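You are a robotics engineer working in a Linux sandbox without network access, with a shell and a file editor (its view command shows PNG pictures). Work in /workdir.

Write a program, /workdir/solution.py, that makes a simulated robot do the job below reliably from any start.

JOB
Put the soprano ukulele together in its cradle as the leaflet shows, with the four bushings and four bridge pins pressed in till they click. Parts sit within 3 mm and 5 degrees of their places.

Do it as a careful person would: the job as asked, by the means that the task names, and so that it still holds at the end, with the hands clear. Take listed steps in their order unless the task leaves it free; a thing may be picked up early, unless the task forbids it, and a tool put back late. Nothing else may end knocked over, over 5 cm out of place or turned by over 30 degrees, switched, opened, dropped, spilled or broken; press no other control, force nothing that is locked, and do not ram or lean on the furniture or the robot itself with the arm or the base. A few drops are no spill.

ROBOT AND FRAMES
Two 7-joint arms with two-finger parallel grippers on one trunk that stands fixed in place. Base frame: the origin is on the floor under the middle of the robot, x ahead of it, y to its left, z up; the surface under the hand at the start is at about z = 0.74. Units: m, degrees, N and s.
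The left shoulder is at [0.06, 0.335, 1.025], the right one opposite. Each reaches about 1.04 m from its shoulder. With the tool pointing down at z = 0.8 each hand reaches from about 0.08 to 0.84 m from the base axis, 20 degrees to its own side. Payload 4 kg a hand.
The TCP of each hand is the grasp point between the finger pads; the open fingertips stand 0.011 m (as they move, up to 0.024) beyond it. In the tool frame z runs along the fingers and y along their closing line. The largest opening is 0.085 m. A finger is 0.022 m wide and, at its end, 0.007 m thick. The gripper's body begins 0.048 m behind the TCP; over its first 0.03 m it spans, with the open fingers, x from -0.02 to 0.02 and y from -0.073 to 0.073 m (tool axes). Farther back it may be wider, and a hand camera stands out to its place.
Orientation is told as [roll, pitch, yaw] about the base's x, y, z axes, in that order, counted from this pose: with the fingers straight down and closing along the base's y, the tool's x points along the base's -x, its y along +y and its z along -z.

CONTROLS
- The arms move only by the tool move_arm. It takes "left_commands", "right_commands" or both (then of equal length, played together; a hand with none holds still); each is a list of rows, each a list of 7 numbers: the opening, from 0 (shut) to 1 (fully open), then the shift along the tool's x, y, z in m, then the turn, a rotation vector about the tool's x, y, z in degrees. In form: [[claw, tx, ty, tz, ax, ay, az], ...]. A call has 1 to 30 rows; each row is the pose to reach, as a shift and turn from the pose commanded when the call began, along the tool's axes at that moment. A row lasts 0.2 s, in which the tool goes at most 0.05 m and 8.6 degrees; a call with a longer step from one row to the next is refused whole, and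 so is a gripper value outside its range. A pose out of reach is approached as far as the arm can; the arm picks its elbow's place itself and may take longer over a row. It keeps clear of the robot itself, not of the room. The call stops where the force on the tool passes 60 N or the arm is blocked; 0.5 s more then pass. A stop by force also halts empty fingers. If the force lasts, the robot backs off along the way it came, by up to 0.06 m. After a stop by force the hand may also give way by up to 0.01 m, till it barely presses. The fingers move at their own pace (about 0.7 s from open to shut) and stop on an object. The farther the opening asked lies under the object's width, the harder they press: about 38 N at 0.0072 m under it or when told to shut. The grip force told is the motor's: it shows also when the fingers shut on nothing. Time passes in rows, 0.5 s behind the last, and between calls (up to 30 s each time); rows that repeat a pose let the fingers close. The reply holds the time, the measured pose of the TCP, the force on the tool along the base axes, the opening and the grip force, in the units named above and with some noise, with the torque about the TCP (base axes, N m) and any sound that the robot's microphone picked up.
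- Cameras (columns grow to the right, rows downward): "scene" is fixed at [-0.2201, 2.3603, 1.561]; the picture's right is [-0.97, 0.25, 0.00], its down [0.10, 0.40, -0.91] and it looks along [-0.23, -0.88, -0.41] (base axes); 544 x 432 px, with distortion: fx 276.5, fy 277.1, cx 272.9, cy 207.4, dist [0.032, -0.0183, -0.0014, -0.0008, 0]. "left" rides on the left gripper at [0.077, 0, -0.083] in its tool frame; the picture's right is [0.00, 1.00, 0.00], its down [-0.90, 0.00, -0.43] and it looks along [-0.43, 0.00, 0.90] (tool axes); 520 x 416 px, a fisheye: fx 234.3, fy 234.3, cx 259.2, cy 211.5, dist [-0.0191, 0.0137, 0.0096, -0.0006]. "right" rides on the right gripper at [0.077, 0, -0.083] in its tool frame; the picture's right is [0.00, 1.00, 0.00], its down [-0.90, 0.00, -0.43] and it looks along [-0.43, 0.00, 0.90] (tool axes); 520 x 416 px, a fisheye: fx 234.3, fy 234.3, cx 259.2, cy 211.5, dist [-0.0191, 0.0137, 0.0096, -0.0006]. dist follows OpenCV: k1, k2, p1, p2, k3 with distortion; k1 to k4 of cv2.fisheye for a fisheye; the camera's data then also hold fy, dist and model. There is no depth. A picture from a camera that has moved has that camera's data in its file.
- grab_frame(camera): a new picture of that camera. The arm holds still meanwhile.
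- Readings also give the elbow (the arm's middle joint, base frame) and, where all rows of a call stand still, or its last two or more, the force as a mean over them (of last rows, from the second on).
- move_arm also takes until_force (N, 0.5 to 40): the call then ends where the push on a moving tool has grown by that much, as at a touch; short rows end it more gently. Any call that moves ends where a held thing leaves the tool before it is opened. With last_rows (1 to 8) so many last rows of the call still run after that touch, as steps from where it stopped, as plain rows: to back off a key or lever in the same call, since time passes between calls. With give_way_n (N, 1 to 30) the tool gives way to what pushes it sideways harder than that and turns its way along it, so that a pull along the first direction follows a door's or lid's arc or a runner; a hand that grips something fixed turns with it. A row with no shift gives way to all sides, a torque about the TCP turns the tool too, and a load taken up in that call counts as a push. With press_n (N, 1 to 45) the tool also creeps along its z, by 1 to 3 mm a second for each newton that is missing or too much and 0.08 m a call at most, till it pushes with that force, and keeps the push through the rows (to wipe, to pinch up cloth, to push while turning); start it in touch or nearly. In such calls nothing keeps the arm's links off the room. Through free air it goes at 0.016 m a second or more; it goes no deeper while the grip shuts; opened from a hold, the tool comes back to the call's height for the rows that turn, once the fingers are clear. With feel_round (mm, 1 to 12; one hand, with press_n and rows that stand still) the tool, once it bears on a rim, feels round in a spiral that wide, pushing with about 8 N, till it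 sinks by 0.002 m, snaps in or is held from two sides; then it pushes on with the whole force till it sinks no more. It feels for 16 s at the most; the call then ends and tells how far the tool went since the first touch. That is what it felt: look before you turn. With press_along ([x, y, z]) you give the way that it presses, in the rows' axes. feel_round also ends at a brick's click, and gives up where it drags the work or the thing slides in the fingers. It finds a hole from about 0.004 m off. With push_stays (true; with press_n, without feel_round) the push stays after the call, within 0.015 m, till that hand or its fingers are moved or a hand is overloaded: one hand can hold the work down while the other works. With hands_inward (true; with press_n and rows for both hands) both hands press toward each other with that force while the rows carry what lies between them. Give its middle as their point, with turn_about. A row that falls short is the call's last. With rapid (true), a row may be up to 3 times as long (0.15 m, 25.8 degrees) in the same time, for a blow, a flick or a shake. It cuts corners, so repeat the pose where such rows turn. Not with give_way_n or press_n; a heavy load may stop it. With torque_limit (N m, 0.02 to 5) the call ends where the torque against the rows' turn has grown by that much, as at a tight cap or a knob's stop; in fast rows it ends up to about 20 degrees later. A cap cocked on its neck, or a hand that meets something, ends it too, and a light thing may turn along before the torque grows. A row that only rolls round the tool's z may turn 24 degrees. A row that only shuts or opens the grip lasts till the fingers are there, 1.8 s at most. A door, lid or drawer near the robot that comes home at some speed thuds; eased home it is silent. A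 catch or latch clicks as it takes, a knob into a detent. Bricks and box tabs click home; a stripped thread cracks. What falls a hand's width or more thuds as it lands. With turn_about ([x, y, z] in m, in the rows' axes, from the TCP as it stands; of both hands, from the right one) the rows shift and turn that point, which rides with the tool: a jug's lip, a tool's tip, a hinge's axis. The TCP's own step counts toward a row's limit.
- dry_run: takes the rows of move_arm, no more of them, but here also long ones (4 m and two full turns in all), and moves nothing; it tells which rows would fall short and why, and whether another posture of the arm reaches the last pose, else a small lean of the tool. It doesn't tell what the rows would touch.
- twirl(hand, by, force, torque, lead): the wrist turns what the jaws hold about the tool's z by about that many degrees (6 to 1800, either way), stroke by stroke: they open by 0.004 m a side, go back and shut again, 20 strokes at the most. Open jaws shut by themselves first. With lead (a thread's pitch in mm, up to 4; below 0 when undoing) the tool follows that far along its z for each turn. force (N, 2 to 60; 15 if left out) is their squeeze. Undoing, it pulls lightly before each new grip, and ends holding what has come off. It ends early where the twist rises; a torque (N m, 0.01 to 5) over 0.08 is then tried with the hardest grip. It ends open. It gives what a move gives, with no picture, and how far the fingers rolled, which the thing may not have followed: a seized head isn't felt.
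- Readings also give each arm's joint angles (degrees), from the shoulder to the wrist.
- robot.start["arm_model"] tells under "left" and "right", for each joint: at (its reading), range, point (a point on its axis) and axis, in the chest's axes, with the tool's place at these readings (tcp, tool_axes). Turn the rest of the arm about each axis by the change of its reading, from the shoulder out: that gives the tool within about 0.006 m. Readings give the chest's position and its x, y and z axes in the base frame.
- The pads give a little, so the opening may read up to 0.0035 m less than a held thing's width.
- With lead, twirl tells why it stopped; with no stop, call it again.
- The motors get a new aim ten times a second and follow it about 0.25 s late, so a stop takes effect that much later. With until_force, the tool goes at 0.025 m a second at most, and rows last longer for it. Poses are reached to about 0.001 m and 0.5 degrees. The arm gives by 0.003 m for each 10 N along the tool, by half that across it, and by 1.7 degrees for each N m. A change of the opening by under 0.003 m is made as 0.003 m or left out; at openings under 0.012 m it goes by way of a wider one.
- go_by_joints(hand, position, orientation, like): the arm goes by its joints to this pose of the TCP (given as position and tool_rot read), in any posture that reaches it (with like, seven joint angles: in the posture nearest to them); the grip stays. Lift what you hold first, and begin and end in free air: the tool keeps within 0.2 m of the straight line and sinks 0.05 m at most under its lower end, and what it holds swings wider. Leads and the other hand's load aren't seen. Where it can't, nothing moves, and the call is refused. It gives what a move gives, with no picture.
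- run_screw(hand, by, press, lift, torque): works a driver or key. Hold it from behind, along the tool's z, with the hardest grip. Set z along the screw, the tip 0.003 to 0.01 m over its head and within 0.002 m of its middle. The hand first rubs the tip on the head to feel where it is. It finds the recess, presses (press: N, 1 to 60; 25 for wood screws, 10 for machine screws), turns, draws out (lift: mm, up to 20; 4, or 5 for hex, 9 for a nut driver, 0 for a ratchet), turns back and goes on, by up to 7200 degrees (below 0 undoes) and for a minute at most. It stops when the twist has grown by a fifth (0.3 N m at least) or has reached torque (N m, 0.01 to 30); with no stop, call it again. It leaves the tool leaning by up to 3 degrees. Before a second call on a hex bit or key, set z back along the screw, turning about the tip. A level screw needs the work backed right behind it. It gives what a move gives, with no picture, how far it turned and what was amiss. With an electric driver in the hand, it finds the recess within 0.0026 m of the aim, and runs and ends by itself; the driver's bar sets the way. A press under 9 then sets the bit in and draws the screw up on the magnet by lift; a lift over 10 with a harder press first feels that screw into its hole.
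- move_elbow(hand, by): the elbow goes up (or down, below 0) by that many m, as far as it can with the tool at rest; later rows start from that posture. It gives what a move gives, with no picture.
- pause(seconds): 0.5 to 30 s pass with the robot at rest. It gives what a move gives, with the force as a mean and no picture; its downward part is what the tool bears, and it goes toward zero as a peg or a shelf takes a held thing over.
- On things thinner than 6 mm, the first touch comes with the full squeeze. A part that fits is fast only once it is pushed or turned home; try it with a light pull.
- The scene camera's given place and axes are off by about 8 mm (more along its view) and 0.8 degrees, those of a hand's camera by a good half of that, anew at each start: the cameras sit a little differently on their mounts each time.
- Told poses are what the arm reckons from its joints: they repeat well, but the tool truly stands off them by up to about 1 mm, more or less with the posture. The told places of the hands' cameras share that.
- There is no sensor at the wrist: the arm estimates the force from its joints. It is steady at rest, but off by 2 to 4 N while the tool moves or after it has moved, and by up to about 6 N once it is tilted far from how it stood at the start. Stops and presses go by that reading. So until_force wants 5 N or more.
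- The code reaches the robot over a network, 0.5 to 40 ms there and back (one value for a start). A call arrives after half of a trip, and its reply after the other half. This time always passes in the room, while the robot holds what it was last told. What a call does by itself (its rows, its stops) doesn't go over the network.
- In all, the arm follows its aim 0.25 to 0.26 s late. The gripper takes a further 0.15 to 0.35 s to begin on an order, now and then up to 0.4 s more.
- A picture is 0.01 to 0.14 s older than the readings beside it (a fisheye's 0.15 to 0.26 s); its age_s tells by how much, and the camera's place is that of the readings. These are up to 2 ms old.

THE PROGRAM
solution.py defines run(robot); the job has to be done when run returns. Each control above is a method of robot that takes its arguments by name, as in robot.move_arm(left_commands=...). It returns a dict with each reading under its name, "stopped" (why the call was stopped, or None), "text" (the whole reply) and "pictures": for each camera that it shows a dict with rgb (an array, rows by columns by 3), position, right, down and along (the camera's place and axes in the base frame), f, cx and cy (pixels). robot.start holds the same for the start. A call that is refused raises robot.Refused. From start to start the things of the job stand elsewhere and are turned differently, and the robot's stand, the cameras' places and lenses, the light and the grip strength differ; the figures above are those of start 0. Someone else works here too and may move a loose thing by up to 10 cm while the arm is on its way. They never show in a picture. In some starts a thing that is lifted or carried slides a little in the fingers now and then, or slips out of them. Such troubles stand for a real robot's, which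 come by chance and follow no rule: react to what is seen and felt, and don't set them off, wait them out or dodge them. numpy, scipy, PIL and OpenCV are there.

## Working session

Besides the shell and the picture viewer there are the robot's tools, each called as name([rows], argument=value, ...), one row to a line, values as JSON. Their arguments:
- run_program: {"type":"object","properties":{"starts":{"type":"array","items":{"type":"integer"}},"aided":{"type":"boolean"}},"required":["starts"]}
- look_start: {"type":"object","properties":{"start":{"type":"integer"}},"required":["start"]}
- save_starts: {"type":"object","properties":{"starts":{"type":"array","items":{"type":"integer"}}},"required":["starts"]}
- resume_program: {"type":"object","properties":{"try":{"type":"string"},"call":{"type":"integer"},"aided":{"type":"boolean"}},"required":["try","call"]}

Start 0 reads:
t: 0.0
left_position: [0.4237, 0.1783, 1.0661]
left_tool_rot: [0.0, 0.0, 0.0]
left_ft_force: [0.0, 0.0, 0.0]
left_wrist_torque: [0.0, 0.0, 0.0]
left_finger_gap: 0.0851
left_grip_force: 0.0
left_joint angles: [-1.3, 14.2, -30.7, 88.6, 7.3, 79.3, 150.0]
left_elbow: [0.1599, 0.339, 1.4341]
right_position: [0.4211, -0.1851, 1.1139]
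right_tool_rot: [0.1, -0.1, 0.0]
right_ft_force: [0.0, 0.0, 0.0]
right_wrist_torque: [0.0, 0.0, 0.0]
right_finger_gap: 0.0851
right_grip_force: 0.1
right_joint angles: [-20.7, 18.3, -59.5, 81.3, 15.7, 89.1, 142.3]
right_elbow: [0.176, -0.383, 1.4258]
chest position: [0.0, 0.0001, 1.0246]
chest axes: [[1.0, 0.0, 0.0], [0.0, 1.0, 0.0], [0.0, 0.0, 1.0]]
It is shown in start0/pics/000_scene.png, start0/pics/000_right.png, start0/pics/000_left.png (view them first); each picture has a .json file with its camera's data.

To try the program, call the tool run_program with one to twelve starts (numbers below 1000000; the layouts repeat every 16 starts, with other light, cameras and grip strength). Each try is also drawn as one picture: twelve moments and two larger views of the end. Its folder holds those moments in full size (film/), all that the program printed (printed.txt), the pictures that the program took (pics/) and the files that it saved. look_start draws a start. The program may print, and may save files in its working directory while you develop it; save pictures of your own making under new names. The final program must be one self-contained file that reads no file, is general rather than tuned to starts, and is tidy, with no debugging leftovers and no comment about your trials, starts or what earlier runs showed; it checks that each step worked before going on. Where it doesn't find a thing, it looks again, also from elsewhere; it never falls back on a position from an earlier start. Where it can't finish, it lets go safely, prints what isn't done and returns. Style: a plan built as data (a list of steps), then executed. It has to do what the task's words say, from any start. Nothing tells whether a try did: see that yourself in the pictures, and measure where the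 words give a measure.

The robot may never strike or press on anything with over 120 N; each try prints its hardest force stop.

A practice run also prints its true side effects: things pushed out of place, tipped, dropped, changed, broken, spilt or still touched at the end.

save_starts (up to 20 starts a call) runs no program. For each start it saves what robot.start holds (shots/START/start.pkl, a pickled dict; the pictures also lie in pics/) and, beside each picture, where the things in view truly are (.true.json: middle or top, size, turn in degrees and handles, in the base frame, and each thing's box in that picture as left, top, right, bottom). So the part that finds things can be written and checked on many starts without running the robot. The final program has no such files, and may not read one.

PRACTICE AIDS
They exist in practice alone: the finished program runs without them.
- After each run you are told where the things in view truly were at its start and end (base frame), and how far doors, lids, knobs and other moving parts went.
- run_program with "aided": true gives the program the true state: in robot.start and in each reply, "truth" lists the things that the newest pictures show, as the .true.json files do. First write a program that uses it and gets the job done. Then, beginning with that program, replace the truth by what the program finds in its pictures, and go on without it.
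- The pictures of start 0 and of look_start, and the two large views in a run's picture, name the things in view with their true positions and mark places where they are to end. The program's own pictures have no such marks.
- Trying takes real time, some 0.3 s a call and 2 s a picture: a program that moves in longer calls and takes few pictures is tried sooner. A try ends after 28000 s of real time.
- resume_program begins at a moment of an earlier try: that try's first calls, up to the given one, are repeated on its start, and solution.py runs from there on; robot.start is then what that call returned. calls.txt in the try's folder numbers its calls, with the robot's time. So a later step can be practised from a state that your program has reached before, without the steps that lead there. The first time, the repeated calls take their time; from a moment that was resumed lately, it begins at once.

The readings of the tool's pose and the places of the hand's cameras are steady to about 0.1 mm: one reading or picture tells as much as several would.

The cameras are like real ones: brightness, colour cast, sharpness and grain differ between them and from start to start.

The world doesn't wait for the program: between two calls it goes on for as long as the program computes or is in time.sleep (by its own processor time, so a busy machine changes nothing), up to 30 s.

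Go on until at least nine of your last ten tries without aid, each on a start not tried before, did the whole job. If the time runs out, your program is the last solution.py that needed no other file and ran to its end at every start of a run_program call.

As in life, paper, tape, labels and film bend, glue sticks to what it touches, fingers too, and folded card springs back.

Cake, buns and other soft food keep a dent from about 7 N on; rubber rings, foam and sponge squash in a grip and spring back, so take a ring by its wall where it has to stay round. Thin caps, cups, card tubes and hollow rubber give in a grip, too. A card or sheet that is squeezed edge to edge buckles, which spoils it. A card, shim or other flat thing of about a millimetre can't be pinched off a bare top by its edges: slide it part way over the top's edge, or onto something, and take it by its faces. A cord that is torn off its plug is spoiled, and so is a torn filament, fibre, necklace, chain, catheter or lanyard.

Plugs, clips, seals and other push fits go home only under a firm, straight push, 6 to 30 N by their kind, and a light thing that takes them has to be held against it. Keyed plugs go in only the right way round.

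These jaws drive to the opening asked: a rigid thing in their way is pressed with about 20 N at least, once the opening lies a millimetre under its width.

```bash
cd /workdir; ls -laR . | head -50; for f in start0/pics/*.json; do echo $f; cat $f; echo; done; nproc; free -g
```

```text
.:
total 16
drwxr-xr-x  4 agent agent 4096 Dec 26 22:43 .
drwxr-xr-x 22 root  root  4096 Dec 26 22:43 ..
drwxr-xr-x  2 agent agent 4096 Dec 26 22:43 pics
drwxr-xr-x  3 agent agent 4096 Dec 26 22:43 start0

./pics:
total 8
drwxr-xr-x 2 agent agent 4096 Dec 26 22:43 .
drwxr-xr-x 4 agent agent 4096 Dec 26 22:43 ..

./start0:
total 12
drwxr-xr-x 3 agent agent 4096 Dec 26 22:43 .
drwxr-xr-x 4 agent agent 4096 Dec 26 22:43 ..
drwxr-xr-x 2 agent agent 4096 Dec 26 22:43 pics

./start0/pics:
total 972
drwxr-xr-x 2 agent agent   4096 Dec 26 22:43 .
drwxr-xr-x 3 agent agent   4096 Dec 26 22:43 ..
-rw-r--r-- 1 agent agent    271 Jan  1  1970 000_left.json
-rw-r--r-- 1 agent agent 309361 Jan  1  1970 000_left.png
-rw-r--r-- 1 agent agent    271 Jan  1  1970 000_right.json
-rw-r--r-- 1 agent agent 307200 Jan  1  1970 000_right.png
-rw-r--r-- 1 agent agent    276 Jan  1  1970 000_scene.json
-rw-r--r-- 1 agent agent 353886 Jan  1  1970 000_scene.png
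start0/pics/000_left.json
{"position": [0.3475, 0.1787, 1.1491], "right": [0.0003, 1.0, -0.001], "down": [0.9026, 0.0002, 0.4305], "along": [0.4305, -0.001, -0.9026], "f": 234.3, "cx": 259.2, "cy": 211.5, "fy": 234.3, "dist": [-0.0191, 0.0137, 0.0096, -0.0006], "model": "fisheye", "age_s": 0.161}
start0/pics/000_right.json
{"position": [0.3439, -0.1851, 1.1971], "right": [-0.0003, 1.0, 0.0003], "down": [0.9018, 0.0001, 0.432], "along": [0.432, 0.0004, -0.9018], "f": 234.3, "cx": 259.2, "cy": 211.5, "fy": 234.3, "dist": [-0.0191, 0.0137, 0.0096, -0.0006], "model": "fisheye", "age_s": 0.224}
start0/pics/000_scene.json
{"position": [-0.2201, 2.3603, 1.561], "right": [-0.9682, 0.2502, 0.0], "down": [0.1021, 0.3951, -0.913], "along": [-0.2284, -0.8839, -0.4081], "f": 276.5, "cx": 272.9, "cy": 207.4, "fy": 277.1, "dist": [0.032, -0.0183, -0.0014, -0.0008, 0], "model": "radial", "age_s": 0.053}
2
               total        used        free      shared  buff/cache   available
Mem:               3           0           3           0           0           3
Swap:              0           0           0
```

View /workdir/start0/pics/000_scene.png

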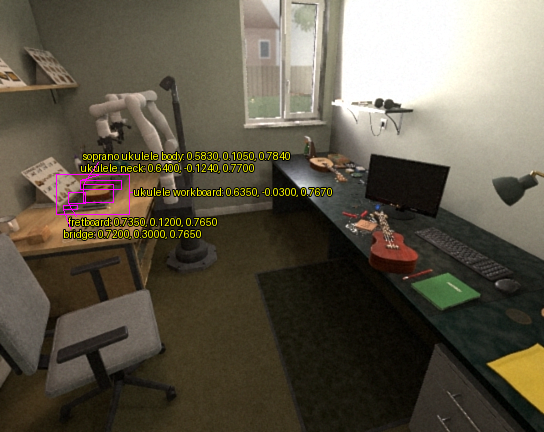

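View /workdir/start0/pics/000_right.png

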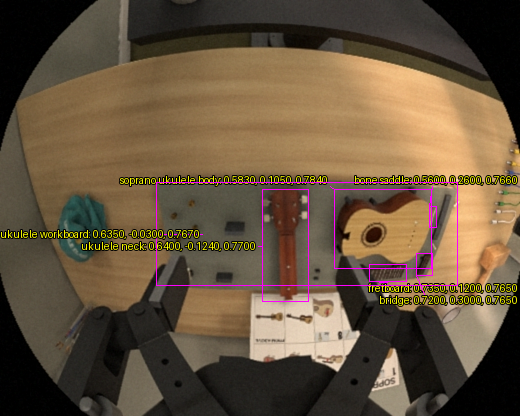

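View /workdir/start0/pics/000_left.png

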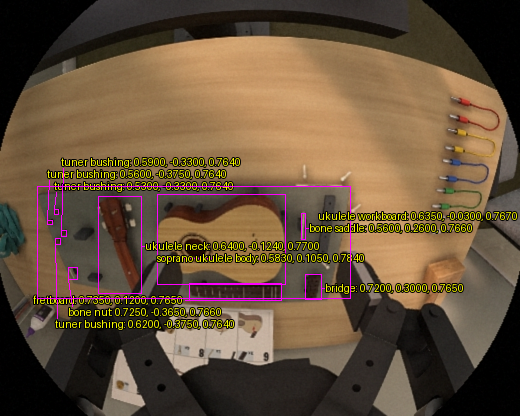

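save_starts(starts=[0,1,2,3,4,5,6,7,8,9,10,11,12,13,14,15])

```text
shots/0: start.pkl, pics/000_scene.true.json, pics/000_right.true.json, pics/000_left.true.json
shots/1: start.pkl, pics/000_scene.true.json, pics/000_right.true.json, pics/000_left.true.json
shots/2: start.pkl, pics/000_scene.true.json, pics/000_right.true.json, pics/000_left.true.json
shots/3: start.pkl, pics/000_scene.true.json, pics/000_right.true.json, pics/000_left.true.json
shots/4: start.pkl, pics/000_scene.true.json, pics/000_right.true.json, pics/000_left.true.json
shots/5: start.pkl, pics/000_scene.true.json, pics/000_right.true.json, pics/000_left.true.json
shots/6: start.pkl, pics/000_scene.true.json, pics/000_right.true.json, pics/000_left.true.json
shots/7: start.pkl, pics/000_scene.true.json, pics/000_right.true.json, pics/000_left.true.json
shots/8: start.pkl, pics/000_scene.true.json, pics/000_right.true.json, pics/000_left.true.json
shots/9: start.pkl, pics/000_scene.true.json, pics/000_right.true.json, pics/000_left.true.json
shots/10: start.pkl, pics/000_scene.true.json, pics/000_right.true.json, pics/000_left.true.json
shots/11: start.pkl, pics/000_scene.true.json, pics/000_right.true.json, pics/000_left.true.json
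shots/12: start.pkl, pics/000_scene.true.json, pics/000_right.true.json, pics/000_left.true.json
shots/13: start.pkl, pics/000_scene.true.json, pics/000_right.true.json, pics/000_left.true.json
shots/14: start.pkl, pics/000_scene.true.json, pics/000_right.true.json, pics/000_left.true.json
shots/15: start.pkl, pics/000_scene.true.json, pics/000_right.true.json, pics/000_left.true.json
```

```bash
cd /workdir; ls -R shots | head -40; ls pics | head; python3 -c "import sys, numpy, scipy, cv2, PIL; print(sys.version, numpy.__version__, scipy.__version__, cv2.__version__, PIL.__version__)"; pip list 2>/dev/null
```

```text
shots:
0
1
10
11
12
13
14
15
2
3
4
5
6
7
8
9

shots/0:
pics
start.pkl

shots/0/pics:
000_left.json
000_left.png
000_left.true.json
000_right.json
000_right.png
000_right.true.json
000_scene.json
000_scene.png
000_scene.true.json

shots/1:
pics
start.pkl

shots/1/pics:
000_left.json
000_left.png
3.13.15 (main, Aug  5 2026, 12:25:43) [GCC 15.3.0] 2.3.5 1.16.1 4.12.0 12.3.0
```

```bash
cd /workdir; cat shots/0/pics/000_left.true.json; echo; echo; cat shots/0/pics/000_right.true.json; echo; echo; cat shots/0/pics/000_scene.true.json; echo; python3 -c "
import pickle
d=pickle.load(open('shots/0/start.pkl','rb'))
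for k,v in d.items():
    if k=='pictures':
        for c,p in v.items(): print(c,{a:(b if a!='rgb' else b.shape) for a,b in p.items()})
    else: print(k, v)
"
```

```text
{"time_s": 0.0, "things": [{"name": "ukulele neck", "centre": [0.64, -0.124, 0.77], "size": [0.285, 0.095, 0.052], "yaw": -175.0, "tilt": 4, "foot_top_z": [0.733, 0.807], "box": [98, 196, 141, 293]}, {"name": "fretboard", "centre": [0.735, 0.12, 0.765], "size": [0.211, 0.044, 0.005], "yaw": -90.0, "tilt": 0, "foot_top_z": [0.763, 0.768], "box": [189, 283, 281, 300]}, {"name": "bone nut", "centre": [0.725, -0.365, 0.766], "size": [0.005, 0.034, 0.011], "yaw": -90.0, "tilt": 0, "foot_top_z": [0.761, 0.772], "box": [68, 267, 77, 279]}, {"name": "bridge", "centre": [0.72, 0.3, 0.765], "size": [0.026, 0.072, 0.008], "yaw": -90.0, "tilt": 0, "foot_top_z": [0.761, 0.769], "box": [305, 274, 321, 299]}, {"name": "bone saddle", "centre": [0.56, 0.26, 0.766], "size": [0.003, 0.054, 0.01], "yaw": -90.0, "tilt": 0, "foot_top_z": [0.761, 0.771], "box": [301, 213, 305, 239]}, {"name": "tuner bushing", "centre": [0.53, -0.33, 0.764], "size": [0.012, 0.012, 0.007], "yaw": -90.0, "tilt": 0, "foot_top_z": [0.761, 0.768], "box": [54, 209, 58, 214]}, {"name": "tuner bushing", "centre": [0.56, -0.375, 0.764], "size": [0.012, 0.012, 0.007], "yaw": -90.0, "tilt": 0, "foot_top_z": [0.761, 0.768], "box": [47, 220, 52, 224]}, {"name": "tuner bushing", "centre": [0.59, -0.33, 0.764], "size": [0.012, 0.012, 0.007], "yaw": -90.0, "tilt": 0, "foot_top_z": [0.761, 0.768], "box": [61, 230, 66, 236]}, {"name": "tuner bushing", "centre": [0.62, -0.375, 0.764], "size": [0.012, 0.012, 0.007], "yaw": -90.0, "tilt": 0, "foot_top_z": [0.761, 0.768], "box": [55, 238, 60, 244]}, {"name": "soprano ukulele body", "centre": [0.583, 0.105, 0.784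], "size": [0.234, 0.169, 0.063], "yaw": -90.0, "tilt": 0, "foot_top_z": [0.753, 0.816], "box": [157, 194, 285, 284]}, {"name": "ukulele workboard", "centre": [0.635, -0.03, 0.767], "size": [0.76, 0.3, 0.054], "yaw": -90.0, "tilt": 0, "foot_top_z": [0.74, 0.794], "box": [37, 186, 350, 298]}]}

{"time_s": 0.0, "things": [{"name": "ukulele neck", "centre": [0.64, -0.124, 0.77], "size": [0.285, 0.095, 0.052], "yaw": -175.0, "tilt": 4, "foot_top_z": [0.733, 0.807], "box": [262, 189, 308, 301]}, {"name": "fretboard", "centre": [0.735, 0.12, 0.765], "size": [0.211, 0.044, 0.005], "yaw": -90.0, "tilt": 0, "foot_top_z": [0.763, 0.768], "box": [369, 264, 406, 281]}, {"name": "bone nut", "centre": [0.725, -0.365, 0.766], "size": [0.005, 0.034, 0.011], "yaw": -90.0, "tilt": 0, "foot_top_z": [0.761, 0.772]}, {"name": "bridge", "centre": [0.72, 0.3, 0.765], "size": [0.026, 0.072, 0.008], "yaw": -90.0, "tilt": 0, "foot_top_z": [0.761, 0.769], "box": [416, 253, 432, 275]}, {"name": "bone saddle", "centre": [0.56, 0.26, 0.766], "size": [0.003, 0.054, 0.01], "yaw": -90.0, "tilt": 0, "foot_top_z": [0.761, 0.771], "box": [429, 206, 436, 227]}, {"name": "tuner bushing", "centre": [0.53, -0.33, 0.764], "size": [0.012, 0.012, 0.007], "yaw": -90.0, "tilt": 0, "foot_top_z": [0.761, 0.768]}, {"name": "tuner bushing", "centre": [0.56, -0.375, 0.764], "size": [0.012, 0.012, 0.007], "yaw": -90.0, "tilt": 0, "foot_top_z": [0.761, 0.768]}, {"name": "tuner bushing", "centre": [0.59, -0.33, 0.764], "size": [0.012, 0.012, 0.007], "yaw": -90.0, "tilt": 0, "foot_top_z": [0.761, 0.768]}, {"name": "tuner bushing", "centre": [0.62, -0.375, 0.764], "size": [0.012, 0.012, 0.007], "yaw": -90.0, "tilt": 0, "foot_top_z": [0.761, 0.768]}, {"name": "soprano ukulele body", "centre": [0.583, 0.105, 0.784], "size": [0.234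, 0.169, 0.063], "yaw": -90.0, "tilt": 0, "foot_top_z": [0.753, 0.816], "box": [334, 189, 431, 268]}, {"name": "ukulele workboard", "centre": [0.635, -0.03, 0.767], "size": [0.76, 0.3, 0.054], "yaw": -90.0, "tilt": 0, "foot_top_z": [0.74, 0.794], "box": [156, 182, 457, 285]}]}

{"time_s": 0.0, "things": [{"name": "ukulele neck", "centre": [0.64, -0.124, 0.77], "size": [0.285, 0.095, 0.052], "yaw": -175.0, "tilt": 4, "foot_top_z": [0.733, 0.807], "box": [80, 180, 121, 189]}, {"name": "fretboard", "centre": [0.735, 0.12, 0.765], "size": [0.211, 0.044, 0.005], "yaw": -90.0, "tilt": 0, "foot_top_z": [0.763, 0.768], "box": [68, 192, 85, 203]}, {"name": "bone nut", "centre": [0.725, -0.365, 0.766], "size": [0.005, 0.034, 0.011], "yaw": -90.0, "tilt": 0, "foot_top_z": [0.761, 0.772]}, {"name": "bridge", "centre": [0.72, 0.3, 0.765], "size": [0.026, 0.072, 0.008], "yaw": -90.0, "tilt": 0, "foot_top_z": [0.761, 0.769], "box": [63, 205, 77, 209]}, {"name": "bone saddle", "centre": [0.56, 0.26, 0.766], "size": [0.003, 0.054, 0.01], "yaw": -90.0, "tilt": 0, "foot_top_z": [0.761, 0.771]}, {"name": "tuner bushing", "centre": [0.53, -0.33, 0.764], "size": [0.012, 0.012, 0.007], "yaw": -90.0, "tilt": 0, "foot_top_z": [0.761, 0.768]}, {"name": "tuner bushing", "centre": [0.56, -0.375, 0.764], "size": [0.012, 0.012, 0.007], "yaw": -90.0, "tilt": 0, "foot_top_z": [0.761, 0.768]}, {"name": "tuner bushing", "centre": [0.59, -0.33, 0.764], "size": [0.012, 0.012, 0.007], "yaw": -90.0, "tilt": 0, "foot_top_z": [0.761, 0.768]}, {"name": "tuner bushing", "centre": [0.62, -0.375, 0.764], "size": [0.012, 0.012, 0.007], "yaw": -90.0, "tilt": 0, "foot_top_z": [0.761, 0.768]}, {"name": "soprano ukulele body", "centre": [0.583, 0.105, 0.784], "size": [0.234, 0.169, 0.063], "yaw": -90.0, "tilt": 0, "foot_top_z":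 [0.753, 0.816], "box": [83, 184, 113, 202]}, {"name": "ukulele workboard", "centre": [0.635, -0.03, 0.767], "size": [0.76, 0.3, 0.054], "yaw": -90.0, "tilt": 0, "foot_top_z": [0.74, 0.794], "box": [56, 174, 129, 214]}]}
stopped None
text t: 0.0
left_position: [0.4237, 0.1783, 1.0661]
left_tool_rot: [0.0, 0.0, 0.0]
left_ft_force: [0.0, 0.0, 0.0]
left_wrist_torque: [0.0, 0.0, 0.0]
left_finger_gap: 0.0851
left_grip_force: 0.0
left_joint angles: [-1.3, 14.2, -30.7, 88.6, 7.3, 79.3, 150.0]
left_elbow: [0.1599, 0.339, 1.4341]
right_position: [0.4211, -0.1851, 1.1139]
right_tool_rot: [0.1, -0.1, 0.0]
right_ft_force: [0.0, 0.0, 0.0]
right_wrist_torque: [0.0, 0.0, 0.0]
right_finger_gap: 0.0851
right_grip_force: 0.1
right_joint angles: [-20.7, 18.3, -59.5, 81.3, 15.7, 89.1, 142.3]
right_elbow: [0.176, -0.383, 1.4258]
chest position: [0.0, 0.0001, 1.0246]
chest axes: [[1.0, 0.0, 0.0], [0.0, 1.0, 0.0], [0.0, 0.0, 1.0]]
t 0.0
left_position [0.4237, 0.1783, 1.0661]
left_tool_rot [0.0, 0.0, 0.0]
left_ft_force [0.0, 0.0, 0.0]
left_wrist_torque [0.0, 0.0, 0.0]
left_finger_gap 0.0851
left_grip_force 0.0
left_joint angles [-1.3, 14.2, -30.7, 88.6, 7.3, 79.3, 150.0]
left_elbow [0.1599, 0.339, 1.4341]
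right_position [0.4211, -0.1851, 1.1139]
right_tool_rot [0.1, -0.1, 0.0]
right_ft_force [0.0, 0.0, 0.0]
right_wrist_torque [0.0, 0.0, 0.0]
right_finger_gap 0.0851
right_grip_force 0.1
right_joint angles [-20.7, 18.3, -59.5, 81.3, 15.7, 89.1, 142.3]
right_elbow [0.176, -0.383, 1.4258]
chest position [0.0, 0.0001, 1.0246]
chest axes [[1.0, 0.0, 0.0], [0.0, 1.0, 0.0], [0.0, 0.0, 1.0]]
scene {'position': array([-0.2201,  2.3603,  1.561 ]), 'right': array([-0.9682,  0.2502,  0.    ]), 'down': array([ 0.1021,  0.3951, -0.913 ]), 'along': array([-0.2284, -0.8839, -0.4081]), 'f': 276.5, 'cx': 272.9, 'cy': 207.4, 'fy': 277.1, 'dist': array([ 0.032 , -0.0183, -0.0014, -0.0008,  0.    ]), 'model': 'radial', 'age_s': 0.053, 'rgb': (432, 544, 3)}
right {'position': array([ 0.3439, -0.1851,  1.1971]), 'right': array([-3.e-04,  1.e+00,  3.e-04]), 'down': array([9.018e-01, 1.000e-04, 4.320e-01]), 'along': array([ 4.320e-01,  4.000e-04, -9.018e-01]), 'f': 234.3, 'cx': 259.2, 'cy': 211.5, 'fy': 234.3, 'dist': array([-0.0191,  0.0137,  0.0096, -0.0006]), 'model': 'fisheye', 'age_s': 0.224, 'rgb': (416, 520, 3)}
left {'position': array([0.3475, 0.1787, 1.1491]), 'right': array([ 3.e-04,  1.e+00, -1.e-03]), 'down': array([9.026e-01, 2.000e-04, 4.305e-01]), 'along': array([ 0.4305, -0.001 , -0.9026]), 'f': 234.3, 'cx': 259.2, 'cy': 211.5, 'fy': 234.3, 'dist': array([-0.0191,  0.0137,  0.0096, -0.0006]), 'model': 'fisheye', 'age_s': 0.161, 'rgb': (416, 520, 3)}
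arm_model {'left': {'at': [-1.32, 14.16, -30.73, 88.61, 7.3, 79.25, 150.0], 'range': [[-175.0, 175.0], [-126.0, 126.0], [-175.0, 175.0], [2.0, 145.0], [-175.0, 175.0], [-117.0, 117.0], [-175.0, 175.0]], 'point': [[0.06, 0.33, -0.1284], [0.0599, 0.3354, 0.0], [0.1112, 0.3429, 0.204], [0.1596, 0.3386, 0.4088], [0.3339, 0.2306, 0.3707], [0.4239, 0.1784, 0.3509], [0.4238, 0.1782, 0.1834]], 'axis': [[0.0, 0.0, -1.0], [-0.023, 0.9997, 0.0], [0.2446, 0.0056, 0.9696], [0.4756, 0.8707, -0.125], [0.8507, -0.4914, -0.1867], [0.5002, 0.8659, -0.0001], [-0.0002, 0.0, -1.0]], 'slides': [False, False, False, False, False, False, False], 'tcp': [0.4238, 0.1782, 0.0414], 'tool_axes': [[-1.0, 0.0003, 0.0002], [0.0003, 1.0, 0.0], [-0.0002, 0.0, -1.0]]}, 'right': {'at': [-20.69, 18.3, -59.48, 81.26, 15.69, 89.12, 142.33], 'range': [[-175.0, 175.0], [-126.0, 126.0], [-175.0, 175.0], [2.0, 145.0], [-175.0, 175.0], [-117.0, 117.0], [-175.0, 175.0]], 'point': [[0.06, -0.33, -0.1284], [0.0581, -0.335, 0.0], [0.1176, -0.3643, 0.1997], [0.1757, -0.3828, 0.4012], [0.3369, -0.2505, 0.4002], [0.4206, -0.1857, 0.3987], [0.4208, -0.1853, 0.2313]], 'axis': [[0.0, 0.0, 1.0], [0.3534, 0.9355, 0.0], [-0.2937, 0.111, -0.9494], [-0.5856, 0.7641, 0.2705], [-0.7914, -0.6112, 0.0133], [-0.6113, 0.7914, 0.0001], [-0.0016, -0.0013, 1.0]], 'slides': [False, False, False, False, False, False, False], 'tcp': [0.421, -0.1851, 0.0892], 'tool_axes': [[-1.0, -0.0002, -0.0016], [-0.0002, 1.0, 0.0013], [0.0016, 0.0013, -1.0]]}}
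```

```bash
cd /workdir; mkdir -p v; python3 -c "
from PIL import Image
W=Image.new('RGB',(520*4,416*2))
for i in range(4):
    W.paste(Image.open(f'shots/{i}/pics/000_right.png'),((i%2)*1040,(i//2)*416))
    W.paste(Image.open(f'shots/{i}/pics/000_left.png'),((i%2)*1040+520,(i//2)*416))
W.save('v/a.png')
"
```

```text
(no output)
```

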